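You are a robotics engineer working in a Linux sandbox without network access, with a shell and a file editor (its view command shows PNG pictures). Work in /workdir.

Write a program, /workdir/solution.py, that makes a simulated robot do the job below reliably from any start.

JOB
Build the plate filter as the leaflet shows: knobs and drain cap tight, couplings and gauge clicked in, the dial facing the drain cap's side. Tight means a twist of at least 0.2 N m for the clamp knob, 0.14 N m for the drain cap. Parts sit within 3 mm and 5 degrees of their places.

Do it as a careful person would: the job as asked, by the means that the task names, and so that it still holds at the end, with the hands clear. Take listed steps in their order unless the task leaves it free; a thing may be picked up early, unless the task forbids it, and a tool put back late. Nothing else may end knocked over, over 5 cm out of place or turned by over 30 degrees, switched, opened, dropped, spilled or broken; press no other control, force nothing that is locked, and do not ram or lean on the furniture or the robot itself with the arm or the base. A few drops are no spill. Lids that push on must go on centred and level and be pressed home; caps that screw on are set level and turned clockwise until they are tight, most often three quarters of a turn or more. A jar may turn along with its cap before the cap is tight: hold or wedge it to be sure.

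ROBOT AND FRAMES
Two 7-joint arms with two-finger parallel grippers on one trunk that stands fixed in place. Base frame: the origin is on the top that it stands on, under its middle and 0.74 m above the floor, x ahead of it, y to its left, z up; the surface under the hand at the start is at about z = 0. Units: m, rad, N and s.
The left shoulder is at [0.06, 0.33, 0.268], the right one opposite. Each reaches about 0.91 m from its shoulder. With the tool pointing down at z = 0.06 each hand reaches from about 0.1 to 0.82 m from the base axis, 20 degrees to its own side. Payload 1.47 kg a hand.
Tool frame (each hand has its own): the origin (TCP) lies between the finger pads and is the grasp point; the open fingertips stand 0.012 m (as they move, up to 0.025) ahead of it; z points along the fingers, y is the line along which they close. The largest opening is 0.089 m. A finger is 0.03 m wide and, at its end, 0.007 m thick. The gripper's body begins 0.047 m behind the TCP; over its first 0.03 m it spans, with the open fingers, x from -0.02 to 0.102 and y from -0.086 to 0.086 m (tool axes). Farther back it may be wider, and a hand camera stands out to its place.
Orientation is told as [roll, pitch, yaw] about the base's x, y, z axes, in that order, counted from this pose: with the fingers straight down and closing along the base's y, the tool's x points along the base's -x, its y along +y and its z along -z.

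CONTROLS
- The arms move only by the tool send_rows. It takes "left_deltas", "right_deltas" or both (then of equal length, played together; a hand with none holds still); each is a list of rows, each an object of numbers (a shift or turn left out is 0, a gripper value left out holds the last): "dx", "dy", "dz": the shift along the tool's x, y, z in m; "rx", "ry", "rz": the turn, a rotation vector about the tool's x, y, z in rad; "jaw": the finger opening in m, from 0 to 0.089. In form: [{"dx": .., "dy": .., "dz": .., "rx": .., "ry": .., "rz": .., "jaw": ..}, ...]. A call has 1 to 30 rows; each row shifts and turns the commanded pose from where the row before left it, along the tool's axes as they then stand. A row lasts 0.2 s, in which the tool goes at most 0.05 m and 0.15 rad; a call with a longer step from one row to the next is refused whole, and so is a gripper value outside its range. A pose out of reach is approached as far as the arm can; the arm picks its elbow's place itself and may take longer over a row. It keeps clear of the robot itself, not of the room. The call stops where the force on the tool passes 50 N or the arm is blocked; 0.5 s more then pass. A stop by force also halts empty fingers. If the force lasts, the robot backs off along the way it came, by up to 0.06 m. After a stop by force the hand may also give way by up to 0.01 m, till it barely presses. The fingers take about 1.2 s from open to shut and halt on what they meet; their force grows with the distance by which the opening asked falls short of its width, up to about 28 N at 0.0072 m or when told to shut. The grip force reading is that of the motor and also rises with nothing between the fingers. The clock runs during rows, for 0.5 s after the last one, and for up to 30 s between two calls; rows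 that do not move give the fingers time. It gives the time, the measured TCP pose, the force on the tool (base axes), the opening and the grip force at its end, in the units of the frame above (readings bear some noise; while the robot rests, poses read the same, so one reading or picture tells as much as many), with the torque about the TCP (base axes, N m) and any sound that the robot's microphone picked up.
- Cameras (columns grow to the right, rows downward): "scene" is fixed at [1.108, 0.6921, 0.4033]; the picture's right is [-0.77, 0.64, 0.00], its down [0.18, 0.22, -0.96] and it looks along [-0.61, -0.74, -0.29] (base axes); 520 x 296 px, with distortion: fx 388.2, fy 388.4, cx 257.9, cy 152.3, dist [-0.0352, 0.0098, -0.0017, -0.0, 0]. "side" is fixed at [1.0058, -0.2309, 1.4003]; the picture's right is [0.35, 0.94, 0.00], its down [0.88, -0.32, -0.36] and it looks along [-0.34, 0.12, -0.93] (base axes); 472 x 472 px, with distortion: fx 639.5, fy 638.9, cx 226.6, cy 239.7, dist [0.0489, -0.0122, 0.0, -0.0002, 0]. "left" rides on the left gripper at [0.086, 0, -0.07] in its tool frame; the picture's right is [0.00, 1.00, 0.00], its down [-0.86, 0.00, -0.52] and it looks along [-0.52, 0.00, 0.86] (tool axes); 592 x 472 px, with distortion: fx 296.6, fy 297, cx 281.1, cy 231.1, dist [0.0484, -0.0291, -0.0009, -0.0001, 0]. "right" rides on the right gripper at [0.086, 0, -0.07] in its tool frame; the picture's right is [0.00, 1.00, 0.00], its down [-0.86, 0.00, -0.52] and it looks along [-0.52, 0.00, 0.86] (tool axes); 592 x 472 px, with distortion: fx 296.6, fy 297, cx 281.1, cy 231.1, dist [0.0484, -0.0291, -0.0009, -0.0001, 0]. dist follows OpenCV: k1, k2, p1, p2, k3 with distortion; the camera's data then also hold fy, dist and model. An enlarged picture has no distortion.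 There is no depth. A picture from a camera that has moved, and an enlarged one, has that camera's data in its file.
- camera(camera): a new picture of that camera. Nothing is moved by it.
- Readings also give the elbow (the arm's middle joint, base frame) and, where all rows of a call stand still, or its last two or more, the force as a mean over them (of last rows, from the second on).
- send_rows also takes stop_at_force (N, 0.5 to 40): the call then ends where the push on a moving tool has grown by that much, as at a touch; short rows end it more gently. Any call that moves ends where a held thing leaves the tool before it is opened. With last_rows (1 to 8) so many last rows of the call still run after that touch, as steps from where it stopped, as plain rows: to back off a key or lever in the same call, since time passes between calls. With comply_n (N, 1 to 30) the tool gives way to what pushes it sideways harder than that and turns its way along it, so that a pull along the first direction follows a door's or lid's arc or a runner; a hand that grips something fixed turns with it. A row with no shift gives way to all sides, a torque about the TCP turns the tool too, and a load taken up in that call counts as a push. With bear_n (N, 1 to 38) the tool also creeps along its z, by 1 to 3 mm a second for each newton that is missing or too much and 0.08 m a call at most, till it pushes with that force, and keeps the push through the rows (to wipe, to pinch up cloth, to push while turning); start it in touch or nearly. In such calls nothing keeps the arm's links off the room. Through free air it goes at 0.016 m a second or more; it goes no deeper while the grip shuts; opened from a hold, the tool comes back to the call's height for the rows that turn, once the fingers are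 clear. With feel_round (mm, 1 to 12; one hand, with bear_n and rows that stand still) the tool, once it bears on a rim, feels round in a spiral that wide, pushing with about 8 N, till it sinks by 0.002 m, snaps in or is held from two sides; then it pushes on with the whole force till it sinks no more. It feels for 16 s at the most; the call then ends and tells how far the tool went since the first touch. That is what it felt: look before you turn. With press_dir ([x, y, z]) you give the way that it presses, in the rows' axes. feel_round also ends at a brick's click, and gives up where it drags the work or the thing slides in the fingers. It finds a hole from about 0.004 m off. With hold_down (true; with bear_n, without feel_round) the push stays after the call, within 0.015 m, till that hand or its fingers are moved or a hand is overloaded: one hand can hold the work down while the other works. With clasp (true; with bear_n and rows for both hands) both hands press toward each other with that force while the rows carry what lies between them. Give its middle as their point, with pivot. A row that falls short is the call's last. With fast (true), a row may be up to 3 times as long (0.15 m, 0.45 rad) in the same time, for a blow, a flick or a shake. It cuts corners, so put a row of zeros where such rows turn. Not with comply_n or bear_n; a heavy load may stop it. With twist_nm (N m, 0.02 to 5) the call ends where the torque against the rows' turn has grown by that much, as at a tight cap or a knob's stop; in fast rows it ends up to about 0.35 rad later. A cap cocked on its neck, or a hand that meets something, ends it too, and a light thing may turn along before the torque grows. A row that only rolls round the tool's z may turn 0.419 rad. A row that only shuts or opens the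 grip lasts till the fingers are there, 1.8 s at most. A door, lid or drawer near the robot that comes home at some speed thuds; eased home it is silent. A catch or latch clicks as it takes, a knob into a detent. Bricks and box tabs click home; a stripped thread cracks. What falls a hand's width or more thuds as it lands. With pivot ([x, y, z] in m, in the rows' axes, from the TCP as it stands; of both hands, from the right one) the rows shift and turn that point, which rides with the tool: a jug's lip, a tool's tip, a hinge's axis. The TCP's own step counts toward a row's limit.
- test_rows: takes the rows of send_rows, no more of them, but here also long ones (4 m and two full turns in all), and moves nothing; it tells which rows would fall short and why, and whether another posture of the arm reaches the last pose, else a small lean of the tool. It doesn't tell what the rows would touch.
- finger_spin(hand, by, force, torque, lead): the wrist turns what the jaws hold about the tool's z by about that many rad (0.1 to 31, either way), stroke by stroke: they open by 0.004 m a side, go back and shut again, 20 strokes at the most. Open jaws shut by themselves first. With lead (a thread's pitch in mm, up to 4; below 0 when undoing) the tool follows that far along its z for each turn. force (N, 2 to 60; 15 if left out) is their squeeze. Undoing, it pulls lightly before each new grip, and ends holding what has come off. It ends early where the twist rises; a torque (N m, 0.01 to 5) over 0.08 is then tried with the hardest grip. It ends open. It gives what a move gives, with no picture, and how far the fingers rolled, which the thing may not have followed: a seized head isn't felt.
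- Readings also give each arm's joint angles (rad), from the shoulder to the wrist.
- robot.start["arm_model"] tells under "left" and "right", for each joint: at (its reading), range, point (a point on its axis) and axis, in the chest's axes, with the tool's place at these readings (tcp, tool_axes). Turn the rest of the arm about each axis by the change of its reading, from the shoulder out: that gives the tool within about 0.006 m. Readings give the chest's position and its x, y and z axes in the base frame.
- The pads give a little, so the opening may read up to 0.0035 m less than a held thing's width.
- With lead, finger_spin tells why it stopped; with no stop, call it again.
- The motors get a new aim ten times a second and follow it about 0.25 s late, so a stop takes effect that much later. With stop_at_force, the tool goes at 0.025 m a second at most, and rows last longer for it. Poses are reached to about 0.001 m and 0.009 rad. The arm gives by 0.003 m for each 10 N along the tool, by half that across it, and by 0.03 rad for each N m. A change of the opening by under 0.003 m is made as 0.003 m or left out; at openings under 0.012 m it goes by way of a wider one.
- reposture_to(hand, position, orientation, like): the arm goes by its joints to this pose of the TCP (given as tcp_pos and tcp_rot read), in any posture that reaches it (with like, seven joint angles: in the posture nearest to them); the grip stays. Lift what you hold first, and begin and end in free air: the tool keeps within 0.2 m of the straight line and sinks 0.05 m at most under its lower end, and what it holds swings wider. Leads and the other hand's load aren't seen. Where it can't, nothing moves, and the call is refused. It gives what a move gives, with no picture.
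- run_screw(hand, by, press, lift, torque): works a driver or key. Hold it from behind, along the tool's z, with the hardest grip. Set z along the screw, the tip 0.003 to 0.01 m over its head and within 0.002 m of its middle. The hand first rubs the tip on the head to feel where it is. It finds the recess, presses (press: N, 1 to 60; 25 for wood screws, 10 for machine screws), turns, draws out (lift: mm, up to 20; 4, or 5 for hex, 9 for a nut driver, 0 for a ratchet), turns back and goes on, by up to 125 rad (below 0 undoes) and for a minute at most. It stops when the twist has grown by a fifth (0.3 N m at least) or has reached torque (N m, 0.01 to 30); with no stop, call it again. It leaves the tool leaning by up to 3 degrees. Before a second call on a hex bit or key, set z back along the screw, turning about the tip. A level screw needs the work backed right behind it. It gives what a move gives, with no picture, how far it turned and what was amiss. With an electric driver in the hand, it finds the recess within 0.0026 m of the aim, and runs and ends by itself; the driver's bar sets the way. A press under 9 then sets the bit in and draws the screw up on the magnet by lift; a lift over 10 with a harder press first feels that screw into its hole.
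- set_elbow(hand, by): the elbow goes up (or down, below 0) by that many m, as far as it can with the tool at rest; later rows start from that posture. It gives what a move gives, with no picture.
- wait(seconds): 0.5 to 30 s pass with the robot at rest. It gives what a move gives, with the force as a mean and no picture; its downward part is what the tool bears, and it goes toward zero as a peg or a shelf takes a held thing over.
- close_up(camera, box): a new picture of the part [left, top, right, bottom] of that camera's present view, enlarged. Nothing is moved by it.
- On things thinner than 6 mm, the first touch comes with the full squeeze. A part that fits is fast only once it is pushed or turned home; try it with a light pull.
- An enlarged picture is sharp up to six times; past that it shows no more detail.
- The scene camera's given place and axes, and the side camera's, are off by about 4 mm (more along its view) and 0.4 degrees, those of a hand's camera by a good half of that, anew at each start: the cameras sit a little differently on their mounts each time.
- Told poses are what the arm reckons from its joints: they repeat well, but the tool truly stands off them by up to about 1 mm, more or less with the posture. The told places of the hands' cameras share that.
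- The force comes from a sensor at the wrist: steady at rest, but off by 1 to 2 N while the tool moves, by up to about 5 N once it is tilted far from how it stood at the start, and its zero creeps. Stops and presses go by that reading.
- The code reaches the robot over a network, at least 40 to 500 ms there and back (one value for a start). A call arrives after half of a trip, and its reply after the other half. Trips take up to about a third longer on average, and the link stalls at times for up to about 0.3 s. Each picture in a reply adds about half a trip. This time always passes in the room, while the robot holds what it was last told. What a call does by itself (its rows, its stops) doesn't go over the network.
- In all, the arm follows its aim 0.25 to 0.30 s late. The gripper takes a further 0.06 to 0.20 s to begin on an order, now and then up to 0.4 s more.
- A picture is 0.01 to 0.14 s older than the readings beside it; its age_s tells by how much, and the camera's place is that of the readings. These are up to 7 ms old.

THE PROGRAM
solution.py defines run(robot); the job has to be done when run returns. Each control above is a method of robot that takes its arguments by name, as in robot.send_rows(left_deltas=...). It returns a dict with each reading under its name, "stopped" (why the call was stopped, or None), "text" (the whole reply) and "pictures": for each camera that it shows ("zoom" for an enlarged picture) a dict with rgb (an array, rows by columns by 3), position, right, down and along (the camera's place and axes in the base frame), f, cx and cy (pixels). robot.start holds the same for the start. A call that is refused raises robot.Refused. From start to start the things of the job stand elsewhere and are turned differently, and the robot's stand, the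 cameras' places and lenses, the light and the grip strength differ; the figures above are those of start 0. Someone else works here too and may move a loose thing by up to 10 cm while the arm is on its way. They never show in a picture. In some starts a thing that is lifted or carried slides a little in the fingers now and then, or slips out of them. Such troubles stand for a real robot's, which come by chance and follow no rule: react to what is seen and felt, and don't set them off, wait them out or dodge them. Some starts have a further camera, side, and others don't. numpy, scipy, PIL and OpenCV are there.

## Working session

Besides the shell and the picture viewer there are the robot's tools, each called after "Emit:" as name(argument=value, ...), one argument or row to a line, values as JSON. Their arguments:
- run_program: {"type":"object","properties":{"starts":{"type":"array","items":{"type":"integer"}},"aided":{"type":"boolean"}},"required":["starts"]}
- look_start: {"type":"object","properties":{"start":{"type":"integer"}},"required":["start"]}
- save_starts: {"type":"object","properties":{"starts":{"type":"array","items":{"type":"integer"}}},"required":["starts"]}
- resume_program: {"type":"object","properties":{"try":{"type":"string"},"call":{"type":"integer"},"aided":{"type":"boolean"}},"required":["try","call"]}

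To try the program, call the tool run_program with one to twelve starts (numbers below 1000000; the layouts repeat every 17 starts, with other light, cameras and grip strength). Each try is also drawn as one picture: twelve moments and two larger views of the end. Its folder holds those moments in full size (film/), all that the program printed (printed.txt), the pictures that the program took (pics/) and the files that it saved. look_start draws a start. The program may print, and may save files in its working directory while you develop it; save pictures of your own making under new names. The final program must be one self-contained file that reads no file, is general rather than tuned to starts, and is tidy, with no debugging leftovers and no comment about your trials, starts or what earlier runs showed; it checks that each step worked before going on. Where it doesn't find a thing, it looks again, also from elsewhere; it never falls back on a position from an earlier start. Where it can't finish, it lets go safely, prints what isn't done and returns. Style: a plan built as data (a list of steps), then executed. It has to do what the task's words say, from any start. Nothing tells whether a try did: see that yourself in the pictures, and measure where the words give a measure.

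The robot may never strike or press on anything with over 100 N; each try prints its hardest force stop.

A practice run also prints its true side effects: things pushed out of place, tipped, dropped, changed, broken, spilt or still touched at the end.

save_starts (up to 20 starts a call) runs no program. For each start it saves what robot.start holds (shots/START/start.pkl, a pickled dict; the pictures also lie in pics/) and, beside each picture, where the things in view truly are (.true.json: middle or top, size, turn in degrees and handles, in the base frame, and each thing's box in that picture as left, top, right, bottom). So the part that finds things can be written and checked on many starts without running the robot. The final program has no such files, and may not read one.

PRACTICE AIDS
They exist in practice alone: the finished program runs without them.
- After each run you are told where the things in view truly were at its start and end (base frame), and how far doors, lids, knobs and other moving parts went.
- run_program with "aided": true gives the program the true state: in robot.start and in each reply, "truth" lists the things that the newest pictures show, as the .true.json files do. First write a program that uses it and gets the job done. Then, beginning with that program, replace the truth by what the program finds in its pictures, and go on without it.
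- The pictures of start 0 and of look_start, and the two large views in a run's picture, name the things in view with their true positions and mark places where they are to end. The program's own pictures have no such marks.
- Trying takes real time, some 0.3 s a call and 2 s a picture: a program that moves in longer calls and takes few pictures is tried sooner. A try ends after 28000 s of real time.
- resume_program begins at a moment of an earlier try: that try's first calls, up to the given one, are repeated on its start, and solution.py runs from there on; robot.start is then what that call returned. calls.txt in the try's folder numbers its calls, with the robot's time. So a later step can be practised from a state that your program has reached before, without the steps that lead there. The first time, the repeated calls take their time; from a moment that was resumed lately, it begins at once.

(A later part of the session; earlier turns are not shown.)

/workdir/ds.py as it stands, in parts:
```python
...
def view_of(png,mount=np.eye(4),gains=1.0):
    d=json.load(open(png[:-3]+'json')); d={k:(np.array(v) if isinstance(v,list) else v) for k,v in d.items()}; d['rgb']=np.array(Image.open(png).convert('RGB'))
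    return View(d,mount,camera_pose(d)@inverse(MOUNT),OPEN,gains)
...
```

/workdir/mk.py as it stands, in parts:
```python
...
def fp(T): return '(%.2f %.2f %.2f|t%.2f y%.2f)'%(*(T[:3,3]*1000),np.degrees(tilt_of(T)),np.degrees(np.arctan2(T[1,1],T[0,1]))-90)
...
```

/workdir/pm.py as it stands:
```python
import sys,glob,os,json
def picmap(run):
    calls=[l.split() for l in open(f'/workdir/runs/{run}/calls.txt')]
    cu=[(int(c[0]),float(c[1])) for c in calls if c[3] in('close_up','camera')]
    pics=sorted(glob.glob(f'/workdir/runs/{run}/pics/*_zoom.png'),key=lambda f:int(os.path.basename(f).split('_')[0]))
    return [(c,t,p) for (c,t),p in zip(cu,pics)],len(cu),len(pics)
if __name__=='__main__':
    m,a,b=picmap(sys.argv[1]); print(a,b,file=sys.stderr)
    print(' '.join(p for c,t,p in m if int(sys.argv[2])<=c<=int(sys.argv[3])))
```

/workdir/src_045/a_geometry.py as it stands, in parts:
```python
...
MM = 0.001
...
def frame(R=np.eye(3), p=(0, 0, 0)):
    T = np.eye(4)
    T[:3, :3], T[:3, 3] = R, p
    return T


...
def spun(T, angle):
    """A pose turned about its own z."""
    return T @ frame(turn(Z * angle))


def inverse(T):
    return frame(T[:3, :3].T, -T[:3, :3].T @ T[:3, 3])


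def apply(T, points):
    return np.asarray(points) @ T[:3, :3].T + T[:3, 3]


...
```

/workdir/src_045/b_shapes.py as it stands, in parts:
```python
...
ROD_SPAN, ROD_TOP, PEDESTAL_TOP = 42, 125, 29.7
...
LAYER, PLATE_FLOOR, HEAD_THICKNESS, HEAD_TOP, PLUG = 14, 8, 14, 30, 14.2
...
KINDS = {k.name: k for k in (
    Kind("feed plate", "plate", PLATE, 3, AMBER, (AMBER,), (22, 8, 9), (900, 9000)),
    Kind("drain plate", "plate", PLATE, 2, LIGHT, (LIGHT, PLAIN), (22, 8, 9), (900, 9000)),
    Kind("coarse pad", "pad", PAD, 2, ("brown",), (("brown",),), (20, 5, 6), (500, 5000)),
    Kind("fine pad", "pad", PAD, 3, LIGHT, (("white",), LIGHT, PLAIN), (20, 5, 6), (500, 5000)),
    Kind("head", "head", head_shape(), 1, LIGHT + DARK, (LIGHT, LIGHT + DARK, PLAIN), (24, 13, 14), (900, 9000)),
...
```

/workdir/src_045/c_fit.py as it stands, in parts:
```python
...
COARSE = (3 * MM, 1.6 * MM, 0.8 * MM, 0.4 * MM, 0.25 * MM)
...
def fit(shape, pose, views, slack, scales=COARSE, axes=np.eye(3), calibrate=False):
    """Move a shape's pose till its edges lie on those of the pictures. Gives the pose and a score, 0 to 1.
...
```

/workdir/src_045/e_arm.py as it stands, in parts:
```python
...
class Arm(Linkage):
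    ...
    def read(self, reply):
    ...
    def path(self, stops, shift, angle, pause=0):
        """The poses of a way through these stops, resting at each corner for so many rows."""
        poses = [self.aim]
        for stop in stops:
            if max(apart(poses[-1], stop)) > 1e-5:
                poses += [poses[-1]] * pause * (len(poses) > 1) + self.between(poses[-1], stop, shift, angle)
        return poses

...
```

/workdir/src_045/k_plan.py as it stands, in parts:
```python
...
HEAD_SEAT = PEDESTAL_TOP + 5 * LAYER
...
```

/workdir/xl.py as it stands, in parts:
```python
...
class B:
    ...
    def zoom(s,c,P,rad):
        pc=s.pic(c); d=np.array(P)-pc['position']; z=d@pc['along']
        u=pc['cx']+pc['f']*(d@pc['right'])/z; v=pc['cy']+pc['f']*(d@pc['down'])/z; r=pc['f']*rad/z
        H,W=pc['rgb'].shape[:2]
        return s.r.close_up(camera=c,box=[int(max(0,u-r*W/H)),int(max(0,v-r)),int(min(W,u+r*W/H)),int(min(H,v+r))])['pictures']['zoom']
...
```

View /workdir/runs/045_start1024/film.png

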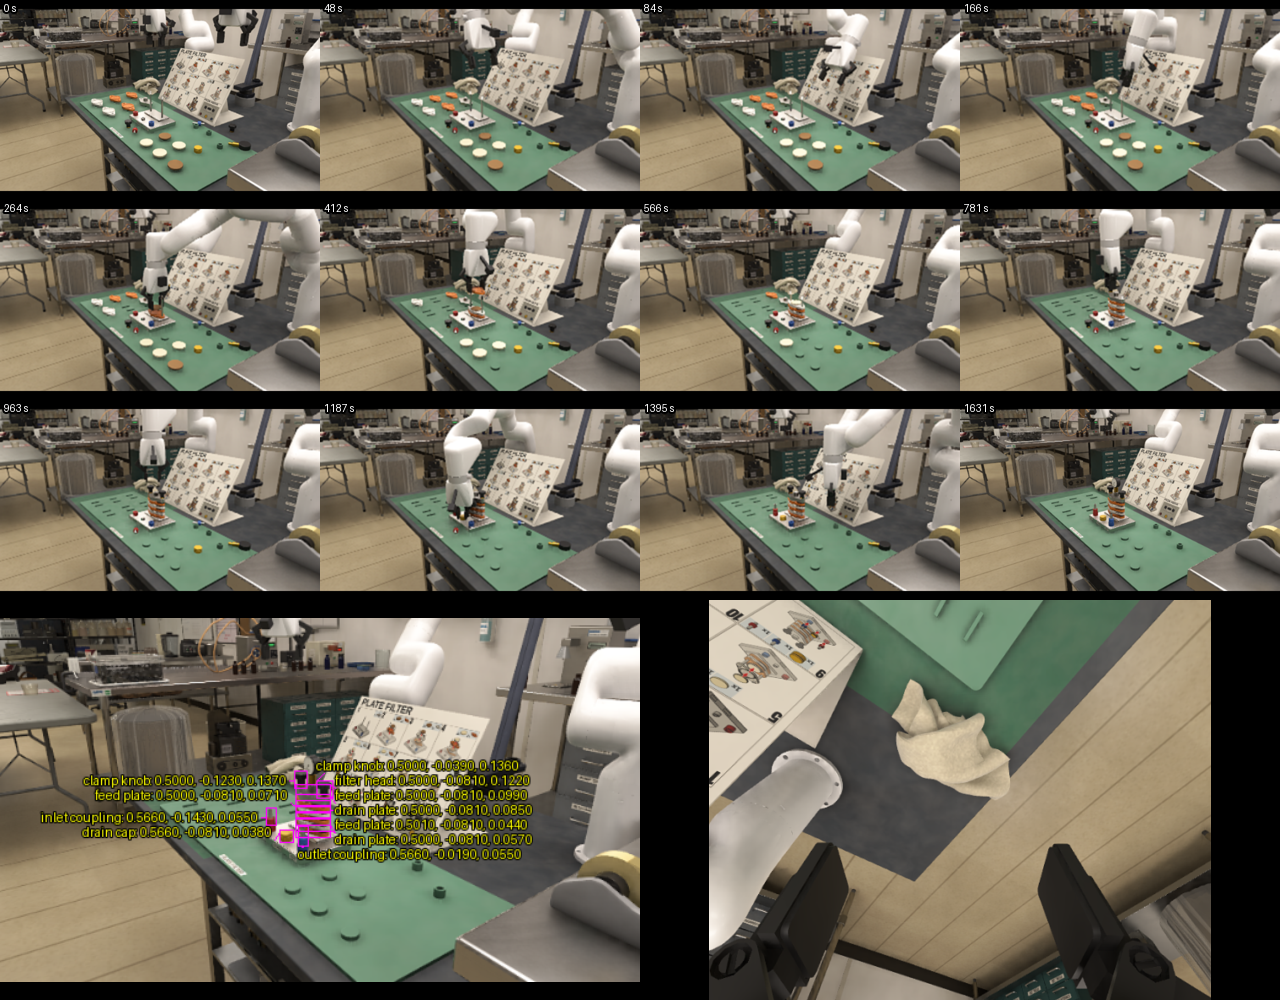

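```bash
cd /workdir && python - <<'E'
from PIL import Image, ImageDraw
import glob,os,re
ims=[]
for s in range(1024,1036):
    f=sorted(glob.glob(f'runs/045_start{s}/film/*.png'))[-1]
    im=Image.open(f).convert('RGB')
    print(s,f,im.size)
    w,h=im.size
    c=im.crop((int(w*.36),int(h*.22),int(w*.70),int(h*.78))).resize((420,392),Image.LANCZOS)
    ImageDraw.Draw(c).text((4,4),str(s),fill=(255,255,0))
    ims.append(c)
M=Image.new('RGB',(420*4,392*3))
for i,c in enumerate(ims): M.paste(c,(420*(i%4),392*(i//4)))
M.save('end_scene.png')
ims=[]
for s in range(1024,1036):
    fs=sorted(glob.glob(f'runs/045_start{s}/pics/*zoom.png'),key=lambda f:int(os.path.basename(f).split('_')[0]))
    c=Image.open(fs[-1]).convert('RGB'); c.thumbnail((420,392))
    ImageDraw.Draw(c).text((4,4),str(s)+' '+os.path.basename(fs[-1]),fill=(255,255,0))
    ims.append(c)
M=Image.new('RGB',(420*4,392*3))
for i,c in enumerate(ims): M.paste(c,(420*(i%4),392*(i//4)))
M.save('end_zoom.png')
E
```

```text
1024 runs/045_start1024/film/11_1631s.png (640, 400)
1025 runs/045_start1025/film/11_1646s.png (640, 400)
1026 runs/045_start1026/film/11_1626s.png (640, 400)
1027 runs/045_start1027/film/11_1713s.png (640, 400)
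1028 runs/045_start1028/film/11_1536s.png (640, 400)
1029 runs/045_start1029/film/11_1568s.png (640, 400)
1030 runs/045_start1030/film/11_1890s.png (640, 400)
1031 runs/045_start1031/film/11_1895s.png (640, 400)
1032 runs/045_start1032/film/11_1815s.png (640, 400)
1033 runs/045_start1033/film/11_2094s.png (640, 400)
1034 runs/045_start1034/film/11_1757s.png (640, 400)
1035 runs/045_start1035/film/11_1630s.png (640, 400)
```

View /workdir/end_scene.png

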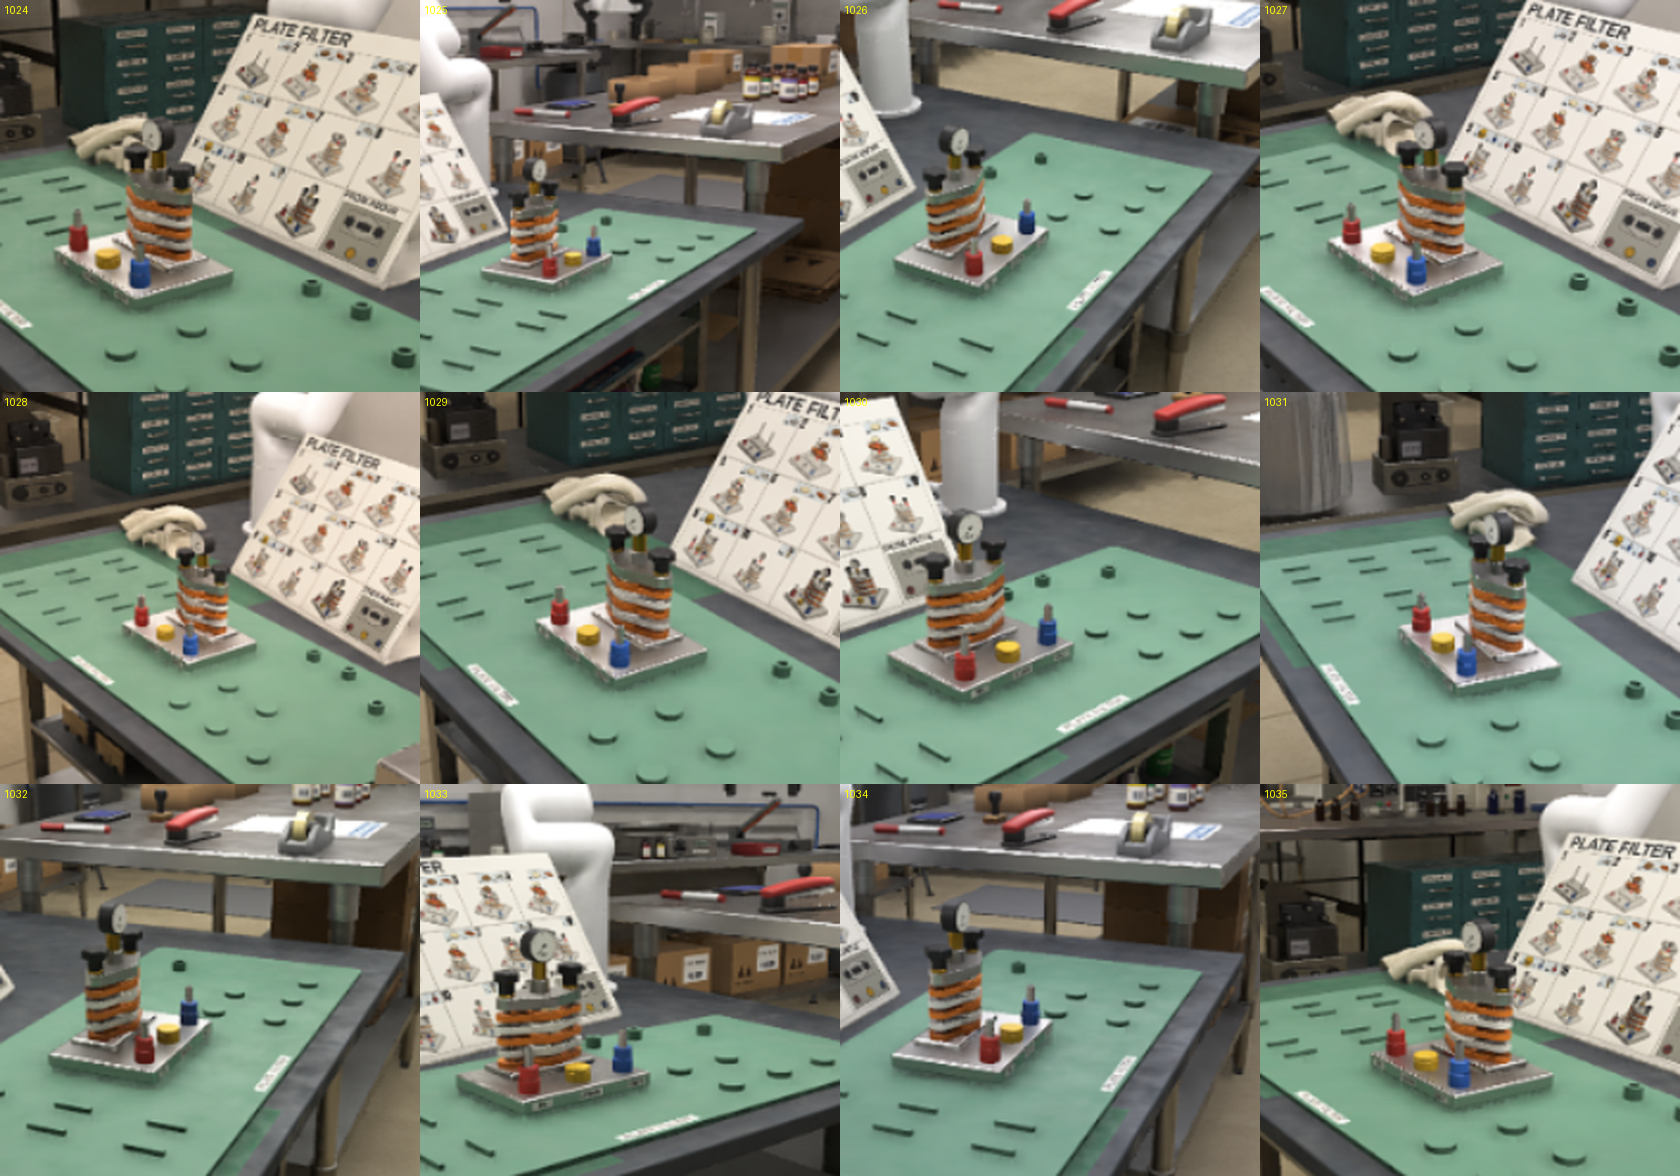

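View /workdir/end_zoom.png

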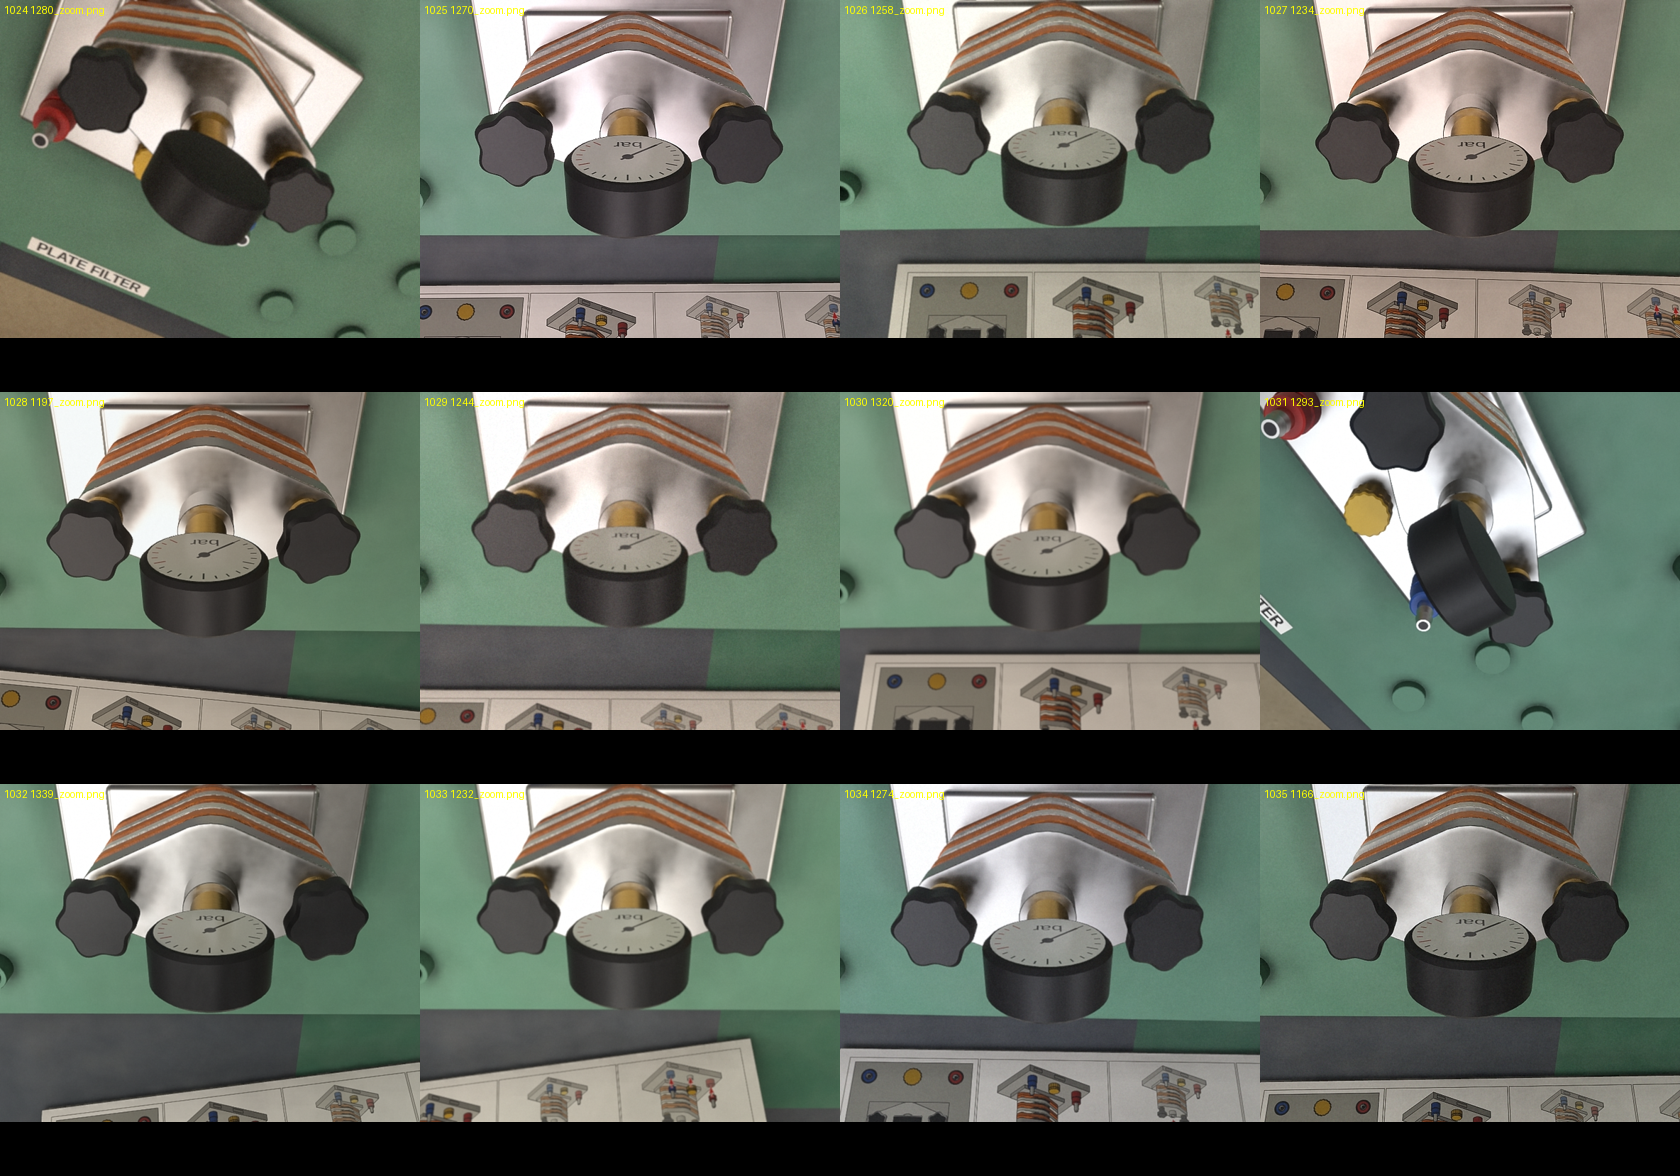

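```bash
cd /workdir && cat mk.py | head -40; sed -n 1,200p tb.py | head -40
```

```text
exec(open('/workdir/ds.py').read())
def fp(T): return '(%.2f %.2f %.2f|t%.2f y%.2f)'%(*(T[:3,3]*1000),np.degrees(tilt_of(T)),np.degrees(np.arctan2(T[1,1],T[0,1]))-90)
def survey_of(run):
    m=picmap(run)[0]; F=[json.load(open(p[:-3]+'json'))['f'] for c,t,p in m]
    pair=lambda k: m[k+1][0]==m[k][0]+1
    base,s=find_base([view_of(p) for c,t,p in m[:3]]); base=frame(axes_from(Z,base[:3,1]),(*base[:2,3],0.008))
    k=3; arms=[]; scans=[]
    for arm in range(2):
        cal=[]
        while not pair(k): cal.append(m[k][2]); k+=1
        views=[view_of(p) for p in cal]; tr=[]
        for spin, shift in ((0, 0), (-0.012, 0), (0.012, 0), (0, 2.5 * MM), (0, -2.5 * MM)):
            for view in views: view.camera = view.told
            b, score = fit(BASE, shifted(spun(base, spin), X * shift), views, STANDING, COARSE, calibrate=True)
            tr.append((score,b,inverse(views[0].told)@views[0].camera))
        score,b,mount=max(tr,key=lambda t:t[0]); base=frame(axes_from(Z,b[:3,1]),(*b[:2,3],0.008)); gains=mat_gains(views,base)
        arms.append(dict(mount_error=mount,gains=gains,jaw=OPEN)); print(len(cal),score,fp(base))
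        while pair(k): scans+=[view_of(m[j][2],mount,gains) for j in(k,k+1)]; k+=2
    leaflet=find_leaflet(scans,base)
    for v in scans: v.in_the_way=[(BASE,base)]
    parts=find_parts(scans,list(KINDS.values()),base,leaflet,[],0.42)
    for p in parts: print(p.kind.name,'%.2f'%p.score,fp(p.pose))
    return base,leaflet,arms,parts
if __name__=='__main__':
    base,leaflet,arms,parts=survey_of('041_start1004')
    pickle.dump((base,leaflet,arms,[(p.kind.name,p.pose,p.score) for p in parts]),open('s1004.pkl','wb'))
# traced build: self-contained snapshot of src + trace, so src can be edited while it runs
import glob,sys
src=''.join(open(f).read() for f in sorted(glob.glob('/workdir/src/*.py')))
open('/workdir/solution.py','w').write(src+'\n'+open('/workdir/trace.py.txt').read()+'\nATTEMPTS=%s\ndef run(robot):\n    drive(robot%s)\n'%(sys.argv[1],','+sys.argv[2] if len(sys.argv)>2 else ''))
```

```bash
cd /workdir && cat ds.py | head -30; cat > t20.py <<'E'
src=open('/workdir/mk.py').read().split("if __name__")[0]
exec(src)
import glob,os
heads={1024:(.5,-.081),1025:(.501,-.079),1026:(.499,-.08),1027:(.499,-.082),1028:(.5,.019),1029:(.499,-.08),1030:(.499,-.08),1031:(.5,-.08),1032:(.499,.121),1033:(.499,-.079),1034:(.498,-.078),1035:(.499,.02)}
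G,H=KINDS['gauge'],KINDS['head']
for s,(x,y) in heads.items():
    fs=sorted(glob.glob(f'runs/045_start{s}/pics/*zoom.png'),key=lambda f:int(os.path.basename(f).split('_')[0]))
    v=view_of(fs[-1])
    h0=frame(p=np.array([x,y,0.008+HEAD_SEAT*MM])); g0=frame(p=np.array([x,y,0.008+(HEAD_SEAT+HEAD_TOP-PLUG)*MM]))
    v.in_the_way=[(G.shape,g0)]+[(KINDS['knob'].shape,frame(p=np.array([x,y+d*ROD_SPAN*MM,0.1215]))) for d in(-1,1)]
    h,hs=fit(H.shape,h0,[v],np.array([3*MM,3*MM,3*MM,.002,.002,.05]),COARSE)
    v.in_the_way=[]
    g,gs=fit(G.shape,h@inverse(h0)@g0,[v],np.array([2*MM,2*MM,4*MM,.03,.03,.2]),COARSE)
    rel=inverse(h@inverse(h0)@g0)@g
    print(s,'head %.2f gauge %.2f'%(hs,gs),'off seat',fp(rel),' dial yaw in base frame %.1f'%np.degrees(np.arctan2(g[1,0],g[0,0])))
E
python t20.py
```

```text
exec(open('/workdir/dev.py').read())
import json,re
from pm import picmap
np.set_printoptions(precision=3,suppress=True,linewidth=200)
def view_of(png,mount=np.eye(4),gains=1.0):
    d=json.load(open(png[:-3]+'json')); d={k:(np.array(v) if isinstance(v,list) else v) for k,v in d.items()}; d['rgb']=np.array(Image.open(png).convert('RGB'))
    return View(d,mount,camera_pose(d)@inverse(MOUNT),OPEN,gains)
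def dataset():
    out=[]
    for run in sorted(os.listdir('/workdir/runs')):
        if not re.match('03[67]|040',run): continue
        m={c:p for c,t,p in picmap(run)[0]}; step=0; arm=0
        for l in open(f'/workdir/runs/{run}/dbg.txt'):
            if '=== STEP' in l: step=int(l.split('STEP')[1].split()[0])
            if r:=re.search(r'ROUTE .* pick ([lr])',l): arm='lr'.index(r[1])
            if 1<=step<=10 and (r:=re.match(r'\s*(\d+).*sight (\w+ \w+) ([\d.]+) .*nv 1',l)):
                f=f'/workdir/runs/{run}/step{step+1:02d}.pkl'
                if not os.path.exists(f) or int(r[1]) not in m: continue
                st=pickle.load(open(f,'rb'))
                if st['calls']!=int(r[1]): continue
                out.append((run,step,r[2],m[int(r[1])],st,arm))
    return out
def load(e):
    run,step,name,png,st,arm=e
    v=view_of(png,st['arms'][arm]['mount_error'],st['arms'][arm]['gains'])
    built=[Part(KINDS[n],p,s) for n,p,s in st['built']]
    plate=[p for p in built if p.kind.family=='plate'][-1]
    v.in_the_way=[(BASE,st['base'])]+[(p.kind.shape,p.pose) for p in built if p.pose[2,3]<plate.pose[2,3]+0.004]
    return v,plate,built,st
1024 head 0.60 gauge 0.57 off seat (0.33 0.11 -2.02|t0.66 y1.05)  dial yaw in base frame 0.8
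1025 head 0.61 gauge 0.66 off seat (0.35 0.04 0.71|t0.36 y-0.65)  dial yaw in base frame -0.1
1026 head 0.62 gauge 0.62 off seat (-0.61 -0.12 -3.86|t0.36 y-0.81)  dial yaw in base frame -1.4
1027 head 0.66 gauge 0.64 off seat (0.28 0.01 0.43|t0.43 y-1.06)  dial yaw in base frame -0.3
1028 head 0.44 gauge 0.65 off seat (-0.77 0.05 7.91|t0.26 y0.17)  dial yaw in base frame 0.2
1029 head 0.73 gauge 0.58 off seat (0.01 -0.04 -0.20|t0.07 y0.65)  dial yaw in base frame 0.7
1030 head 0.61 gauge 0.58 off seat (-0.17 0.04 -0.83|t0.36 y-0.14)  dial yaw in base frame -0.3
1031 head 0.62 gauge 0.67 off seat (-0.23 -0.10 1.94|t0.22 y-0.29)  dial yaw in base frame -0.0
1032 head 0.58 gauge 0.63 off seat (0.08 -0.02 0.07|t0.23 y-0.24)  dial yaw in base frame 0.0
1033 head 0.54 gauge 0.58 off seat (-0.07 0.02 -0.53|t0.53 y-0.29)  dial yaw in base frame -0.0
1034 head 0.57 gauge 0.60 off seat (-0.91 0.13 8.14|t0.48 y-0.27)  dial yaw in base frame 1.2
1035 head 0.62 gauge 0.64 off seat (0.37 0.06 0.79|t0.13 y-0.86)  dial yaw in base frame -0.6
```

```bash
cd /workdir && cat > t21.py <<'E'
src=open('/workdir/mk.py').read().split("if __name__")[0]
exec(src)
import glob,os
heads={1024:(.5,-.081),1025:(.501,-.079),1026:(.499,-.08),1027:(.499,-.082),1028:(.5,.019),1029:(.499,-.08),1030:(.499,-.08),1031:(.5,-.08),1032:(.499,.121),1033:(.499,-.079),1034:(.498,-.078),1035:(.499,.02)}
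G,K=KINDS['gauge'],KINDS['knob']
for s,(x,y) in heads.items():
    fs=sorted(glob.glob(f'runs/045_start{s}/pics/*zoom.png'),key=lambda f:int(os.path.basename(f).split('_')[0]))
    v=view_of(fs[-1])
    g0=frame(p=np.array([x,y,0.008+(HEAD_SEAT+HEAD_TOP-PLUG)*MM]))
    ks=[]
    for d in(-1,1):
        k0=frame(p=np.array([x,y+d*ROD_SPAN*MM,0.1215]))
        v.in_the_way=[(G.shape,g0)]
        ks.append(max((fit(K.shape,spun(k0,a),[v],np.array([3*MM,3*MM,1*MM,.002,.002,.3]),COARSE) for a in np.arange(0,1.04,.26)),key=lambda t:t[1]))
    v.in_the_way=[]
    g,gs=fit(G.shape,g0,[v],np.array([3*MM,3*MM,6*MM,.02,.02,.2]),COARSE)
    mid=(ks[0][0][:3,3]+ks[1][0][:3,3])/2
    # slide the gauge along the line of sight onto the plane through both rods
    c=apply(g,Z*0.054); ray=c-v.eye; t=(mid[0]-c[0])/ray[0]; 
    print(s,'knobs %.2f %.2f z %.1f span %.1f'%(ks[0][1],ks[1][1],mid[2]*1000,np.linalg.norm(ks[0][0][:3,3]-ks[1][0][:3,3])*1000),'gauge %.2f'%gs,'free fit: z over seat %.1f, off knobs\' middle (%.1f %.1f)'%((g[2,3]-g0[2,3])*1000,*(g[:2,3]-mid[:2])*1000),' on rods\' plane: %.1f'%((g[2,3]+t*ray[2]-g0[2,3]-(mid[2]-.1215))*1000))
E
python t21.py; for s in 1028 1034 1032; do echo $s; tail -32 runs/045_start$s/calls.txt | awk '{printf "%s:%s ",$2,$4}'; echo; done
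```

```text
1024 knobs 0.52 0.52 z 120.5 span 83.9 gauge 0.57 free fit: z over seat -1.5, off knobs' middle (-0.4 0.1)  on rods' plane: -0.5
1025 knobs 0.66 0.69 z 121.1 span 84.0 gauge 0.66 free fit: z over seat -0.5, off knobs' middle (0.7 0.1)  on rods' plane: -1.0
1026 knobs 0.53 0.55 z 119.9 span 83.6 gauge 0.62 free fit: z over seat -3.1, off knobs' middle (-0.6 -0.3)  on rods' plane: 0.3
1027 knobs 0.63 0.63 z 120.8 span 83.7 gauge 0.63 free fit: z over seat -1.7, off knobs' middle (-0.3 -0.7)  on rods' plane: 0.3
1028 knobs 0.64 0.66 z 122.8 span 85.0 gauge 0.64 free fit: z over seat 2.8, off knobs' middle (1.0 -0.5)  on rods' plane: -0.1
1029 knobs 0.51 0.57 z 120.3 span 83.8 gauge 0.58 free fit: z over seat -2.8, off knobs' middle (-1.0 -0.3)  on rods' plane: 0.4
1030 knobs 0.56 0.54 z 120.4 span 84.2 gauge 0.58 free fit: z over seat -1.9, off knobs' middle (-0.5 -0.4)  on rods' plane: 0.8
1031 knobs 0.80 0.64 z 121.6 span 84.8 gauge 0.67 free fit: z over seat 1.0, off knobs' middle (-0.5 -0.5)  on rods' plane: -0.0
1032 knobs 0.56 0.66 z 120.8 span 84.1 gauge 0.63 free fit: z over seat -1.1, off knobs' middle (-0.1 0.3)  on rods' plane: 0.3
1033 knobs 0.49 0.52 z 119.9 span 83.1 gauge 0.58 free fit: z over seat -4.8, off knobs' middle (-1.2 0.5)  on rods' plane: 0.3
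1034 knobs 0.61 0.71 z 122.5 span 85.0 gauge 0.60 free fit: z over seat 2.3, off knobs' middle (1.1 0.7)  on rods' plane: -0.4
1035 knobs 0.61 0.67 z 122.9 span 85.1 gauge 0.65 free fit: z over seat 3.3, off knobs' middle (0.7 -0.4)  on rods' plane: 0.9
1028
1503.4:send_rows 1504.4:wait 1504.5:close_up 1505.6:send_rows 1506.6:wait 1506.7:close_up 1507.1:test_rows 1510.1:send_rows 1512.3:send_rows 1513.1:send_rows 1513.9:send_rows 1515.9:send_rows 1516.7:send_rows 1518.0:send_rows 1518.8:send_rows 1519.6:send_rows 1520.4:send_rows 1521.2:send_rows 1522.0:send_rows 1522.8:send_rows 1523.6:send_rows 1524.6:send_rows 1525.4:send_rows 1526.6:send_rows 1527.6:send_rows 1528.7:wait 1528.7:close_up 1529.0:test_rows 1529.9:send_rows 1531.7:reposture_to 1532.5:send_rows 1536.3:send_rows 
1034
1723.0:wait 1724.4:send_rows 1725.6:wait 1725.8:close_up 1726.9:send_rows 1728.0:wait 1728.2:close_up 1728.6:test_rows 1731.7:send_rows 1732.6:send_rows 1733.5:send_rows 1735.3:send_rows 1736.2:send_rows 1737.6:send_rows 1738.5:send_rows 1739.3:send_rows 1740.2:send_rows 1741.1:send_rows 1741.9:send_rows 1742.8:send_rows 1743.7:send_rows 1744.8:send_rows 1745.6:send_rows 1747.0:send_rows 1748.2:send_rows 1749.3:wait 1749.5:close_up 1749.9:test_rows 1750.8:send_rows 1752.7:reposture_to 1753.6:send_rows 1757.0:send_rows 
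1032
1779.7:test_rows 1781.8:send_rows 1783.9:send_rows 1785.5:send_rows 1786.7:wait 1786.8:close_up 1788.0:send_rows 1789.1:wait 1789.2:close_up 1789.6:test_rows 1792.6:send_rows 1793.5:send_rows 1794.4:send_rows 1795.2:send_rows 1797.3:send_rows 1798.2:send_rows 1799.5:send_rows 1800.3:send_rows 1801.2:send_rows 1802.1:send_rows 1803.0:send_rows 1803.8:send_rows 1804.7:send_rows 1806.0:send_rows 1806.8:send_rows 1808.1:send_rows 1809.2:send_rows 1810.4:wait 1810.5:close_up 1810.9:test_rows 1814.2:send_rows 1815.3:wait 
```

```bash
cd /workdir && cp solution.py solution_045_final.py && cmp solution.py runs/045_start1024/solution.py && echo same && cat trace.py.txt && python tb.py 6 'range(19,25),"made/1023.pkl"' && tail -4 solution.py
```

```text
same
import sys,glob,time,pickle,os,functools,traceback,copy
np.set_printoptions(precision=4,suppress=True,linewidth=200)
_out=open('dbg.txt','w'); _T0=time.time()
class _S: moves=[]; calls=0; clock=0; depth=0; truth=[]; nfit=0; pics=0
def P(*a): print('%4d %5.0f %4.0f'%(_S.calls,_S.clock,time.time()-_T0),' '*_S.depth+' '.join(str(x) for x in a),file=_out,flush=True)
def fp(T):
    return '(%.1f %.1f %.1f|t%.1f y%.1f)'%(*(T[:3,3]*1000),np.degrees(tilt_of(T)),np.degrees(np.arctan2(T[1,1],T[0,1]))-90)
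def ft(T):
    yaw,lean=yaw_and_lean(T[:3,:3]); return '(%.1f %.1f %.1f|y%.3f l%.3f,%.3f)'%(*(T[:3,3]*1000),yaw,*lean[:2])
def _extra(l): return [x[:330] for x in l['text'].split('\n') if x and not x.startswith(('left','right','chest','clock'))]
def show(a,tag=''):
    l=a.reply; h=a.side
    ex=[x[:330] for x in l['text'].split('\n') if x and not x.startswith(('left','right','chest','clock'))]
    ex=[x.split('; the commanded')[0].replace('the force on the tool changed by as much as was asked','FORCE') for x in ex]
    P(f"{tag} {h[0]}{ft(a.pose)} r{a.roll:.2f} q3 {a.joints[2]:.1f} g{a.edge_gaps(a.joints[None])[0]*1000:.0f} F{a.force} T{a.twist} w{a.opening*1000:.1f}",ex or '')
class Counted:
    def __init__(s,robot,calls=0): s.r=robot; s.start=robot.start; s.Refused=robot.Refused; _S.calls=calls
    def __getattr__(s,n):
        f=getattr(s.r,n)
        def g(**k):
            _S.calls+=1
            r=f(**k); _S.clock=r.get('clock',_S.clock)
            if n=='set_elbow': P('ELBOW',k['hand'],r[k['hand']+'_elbow'],r[k['hand']+'_joint angles'],_extra(r))
            if n in('send_rows','reposture_to'): _S.moves.append((_S.calls,n,k,{h:r[h+'_joint angles'] for h in('left','right')},r['clock']))
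            if n=='close_up': _S.pics+=1
            if n=='test_rows' and 'fall short' in r['text']: P('TEST',r['text'][:300])
            if n=='reposture_to': P('REPOSTURE',sys._getframe(4).f_code.co_name,k['hand'][0],np.round(r[k['hand']+'_joint angles'],2).tolist(),'off like %.2f'%np.abs(np.array(k['like'])-r[k['hand']+'_joint angles']).max(),_extra(r) or '')
            return r
        return g
def truth_of(robot,cam='scene'): return robot.camera(camera=cam).get('truth',[])
def near(T,p):
    t=min(T,key=lambda t:np.linalg.norm(np.array(t['centre'])-p)); return {k:v for k,v in t.items() if k not in('box','size')}
def _wrap(owner,name,after=None,before=None):
    f=getattr(owner,name) if owner else globals()[name]
    @functools.wraps(f)
    def g(*a,**k):
        if before: before(*a,**k)
        _S.depth+=1; t=time.process_time()
        try: r=f(*a,**k)
        finally: _S.depth-=1
        if after: after(r,time.process_time()-t,*a,**k)
        return r
    if owner: setattr(owner,name,g)
    else: globals()[name]=g
def _draw(v,shape,pose):
    im=v.rgb.copy(); m=EdgeMatch(shape,pose,v,0.001)
    if m.count:
        px,_=v.project(apply(pose,m.points)); vote=m.pull(pose,0.0003)[2]
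        for p,w in zip(px,vote): cv2.circle(im,tuple(int(round(x)) for x in p),1,(0,255,255) if w>0.4 else (255,0,255),-1)
    return im
os.makedirs('fits',exist_ok=True)
def _keep(tag,shape,pose,views,score):
    cv2.imwrite('fits/%04d_%s_%s.jpg'%(_S.calls,tag.replace(' ','_'),('%.2f'%score)[2:]),np.hstack([_draw(v,shape,pose) for v in views[:3]])[...,::-1])
def _fit(r,t,shape,pose,views,*a,**k):
    who=sys._getframe(2).f_code.co_name
    if who=='<genexpr>': who=sys._getframe(3).f_code.co_name
    if who in('check_load','check_base','recover_base') or who=='calibrate':
        d=(apply(r[0],shape.middle)-apply(pose,shape.middle))*1000; rv=np.degrees(rotvec_of(r[0][:3,:3]@pose[:3,:3].T))
        P(who,'%.2f'%r[1],fp(r[0]),'d',d.round(1),'rot',rv.round(1)); _keep(who,shape,r[0],views,r[1])
_wrap(None,'fit',_fit)
def _measure(r,t,kind,guess,views,*a,**k):
    who=sys._getframe(2).f_code.co_name
    if who=='<genexpr>': who=sys._getframe(3).f_code.co_name
    if who in('examine','sight'):
        P(who,kind.name,'%.2f'%r.score,fp(r.pose),'d',((r.middle-apply(guess,kind.shape.middle))*1000).round(1),'nv',len(views)); _keep(who+kind.name,kind.shape,r.pose,views,r.score)
_wrap(None,'measure',_measure)
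def _send(r,t,a,rows,**k):
    if k or not r or VERBOSE or (len(rows)==1 and list(rows[0])==['jaw'] and rows[0]['jaw']<a.opening-0.001) or any(w in a.reply['text'] for w in ('heard','leant')) or sys._getframe(2).f_code.co_name=='push_straight': show(a,'send%d %s'%(len(rows),{x:(round(float(y),2) if np.isscalar(y) else '') for x,y in k.items()} or ''))
VERBOSE=False
_wrap(Arm,'send',_send)
def _route(r,t,*a):
    if r:
        h=lambda h:'%s%s c%.2f r%.1f o%.0f'%(h.arm.side[0],ft(h.tool),h.cost,h.arm.roll_at(h.tool),h.opening*1000)
        P('ROUTE' if r.final else 'DETOUR',r.part.kind.name,fp(r.part.pose),'pick',h(r.pick),'put',h(r.put),'g%.2f cpu%.1f'%(r.pick.grip.cost,t))
_wrap(None,'best_route',_route)
def _stock(r,t,b,views,*a):
    P('stock cpu%.1f'%t,'MISSING',[k.name for k in b.missing()],'; '.join('%s %.2f %s'%(p.kind.name,p.score,fp(p.pose)) for p in b.loose))
    vs=[copy.copy(v) for v in views]
    for v in vs: v.maps=v.labels=v.tones=None; v.in_the_way=[]
    pickle.dump(([vars(v) for v in vs],b.base,b.leaflet),open('stock%04d.pkl'%_S.calls,'wb'))
_wrap(Bench,'take_stock',_stock)
_wrap(Bench,'calibrate',lambda r,t,b,a:P('mount',(a.mount_error[:3,3]*1000).round(1),np.degrees(rotvec_of(a.mount_error[:3,:3])).round(2),a.gains))
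_wrap(None,'find_leaflet',lambda r,t,*a:P('leaflet',r is not None and fp(r),'cpu%.1f'%t))
_wrap(None,'find_base',lambda r,t,*a:P('find_base',r[0] is not None and fp(r[0]),r[1]))
_wrap(None,'clear_hands',before=lambda b,tr:P('TROUBLE',repr(tr)))
def _isat(r,t,a,pose):
    if not r: P('MISSED',a.side,ft(pose),'by',np.array(apart(a.pose,pose)),ft(a.pose),a.joints,a.reply['text'][:200].replace('\n',' | '))
_wrap(Arm,'is_at',_isat)
def _settle(r,t,a,pose,finely=False):
    if finely: P('settled',((a.pose[:3,3]-pose[:3,3])*1000).round(2),'%.4f'%apart(a.pose,pose)[1],'q3 %.2f'%a.joints[2])
_wrap(Arm,'settle',_settle)
def _pol(r,t,part,views,*a,**k):
    if sys._getframe(2).f_code.co_name=='examine': P('polished',r.kind.name,'%.2f'%r.score,fp(r.pose),'cpu%.1f'%t)
_wrap(None,'polished',_pol)
_wrap(None,'feels_bare',lambda r,t,b,k,s:k.family=='pad' and P('BARE',r,'seat z %.1f'%((b.base@s)[2,3]*1000)))
_wrap(None,'push_straight',lambda r,t,*a:P('PUSH',r))
def checkpoint(b,k):
    st=dict(calls=_S.calls,base=b.base,mat=b.mat,leaflet=b.leaflet,loose=[(p.kind.name,p.pose,p.score) for p in b.loose],built=[(p.kind.name,p.pose,p.score) for p in b.built],
            arms=[dict(mount_error=a.mount_error,gains=a.gains,jaw=a.jaw) for a in b.arms])
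    pickle.dump(st,open('step%02d.pkl'%k,'wb')); pickle.dump(_S.moves,open('moves.pkl','wb'))
def restore(b,st):
    b.base,b.mat,b.leaflet=st['base'],st['mat'],st['leaflet']; b.lost=st.get('lost',[])
    b.loose,b.built=([Part(KINDS[n],p,s) for n,p,s in st[key]] for key in('loose','built'))
    for a,d in zip(b.arms,st['arms']): vars(a).update(d); a.edge=apply(b.leaflet@LEAFLET_LEAN,LEAFLET_EDGE)
def resumed(robot):
    d=pickle.load(open('/workdir/shots/0/start.pkl','rb'))
    robot.start.setdefault('arm_model',d['arm_model'])
    robot.start.setdefault('pictures',{})
    for h in('left','right'): robot.start['pictures'].setdefault(h,d['pictures'][h])
def drive(robot,steps=None,state=None):
    st=state and pickle.load(open('/workdir/runs/'+state,'rb'))
    if st: resumed(robot)
    b=Bench(Counted(robot,st['calls'] if st else 0)); plan=make_plan()
    if st: restore(b,st)
    for k in steps if steps is not None else range(len(plan)):
        checkpoint(b,k); P('=== STEP',k,plan[k].outcome)
        try:
            if not execute(b,plan[k]): P('GAVE UP'); break
        except Exception: P(traceback.format_exc()); print('CRASH',k); break
    else: checkpoint(b,k+1); P('=== DONE'); print('DONE')
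    if steps is None:
        for a in b.arms: trouble_with(b.park,a)
    return b

ATTEMPTS=6
def run(robot):
    drive(robot,range(19,25),"made/1023.pkl")
```

Emit:
resume_program(
  try="044_start1023",
  call=1153,
  aided=false,
)

```text
start 1023: the program ran to its end; ended at 1732 s after 143 calls; force stops 0; side effects: none; picture: runs/046_start1023/film.png
truly, at the start (base frame, m): feed plate middle [0.535, -0.17, 0.021], turned 90.0 degrees; coarse pad middle [0.645, 0.33, 0.019], turned 90.0 degrees; drain plate middle [0.635, -0.315, 0.021], turned 90.0 degrees; coarse pad middle [0.565, 0.17, 0.019], turned 90.0 degrees; feed plate middle [0.435, -0.315, 0.021], turned 90.0 degrees; fine pad middle [0.645, 0.17, 0.019], turned 90.0 degrees; drain plate middle [0.635, -0.17, 0.021], turned 90.0 degrees; fine pad middle [0.565, 0.25, 0.019], turned 90.0 degrees; feed plate middle [0.535, -0.315, 0.021], turned 90.0 degrees; fine pad middle [0.645, 0.25, 0.019], turned 90.0 degrees; filter head middle [0.425, -0.187, 0.03], turned -77.0 degrees; clamp knob middle [0.385, 0.09, 0.023], turned 133.0 degrees; clamp knob middle [0.459, 0.157, 0.023], turned -118.0 degrees; inlet coupling middle [0.613, 0.061, 0.018], turned -110.0 degrees; outlet coupling middle [0.719, 0.226, 0.01], turned 52.0 degrees; drain cap middle [0.514, 0.386, 0.017], turned -110.0 degrees
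truly, at the end (base frame, m): feed plate middle [0.5, 0.02, 0.071], turned 90.0 degrees; coarse pad middle [0.5, 0.019, 0.049], turned 0.0 degrees; drain plate middle [0.5, 0.019, 0.085], turned 90.0 degrees; coarse pad middle [0.5, 0.02, 0.063], turned 0.0 degrees; feed plate middle [0.499, 0.019, 0.099], turned 90.0 degrees; fine pad middle [0.499, 0.019, 0.105], turned 91.0 degrees; drain plate middle [0.5, 0.02, 0.057], turned 90.0 degrees; fine pad middle [0.499, 0.02, 0.077], turned 76.0 degrees; feed plate middle [0.499, 0.019, 0.043], turned 90.0 degrees; fine pad middle [0.499, 0.02, 0.091], turned 30.0 degrees; filter head middle [0.5, 0.019, 0.122], turned -90.0 degrees; clamp knob middle [0.5, -0.022, 0.137], turned 17.0 degrees; clamp knob middle [0.5, 0.062, 0.136], turned 113.0 degrees; inlet coupling middle [0.566, -0.042, 0.055], turned -112.0 degrees; outlet coupling middle [0.566, 0.082, 0.055], turned -89.0 degrees; drain cap middle [0.566, 0.02, 0.038], turned -105.0 degrees
DONE
```

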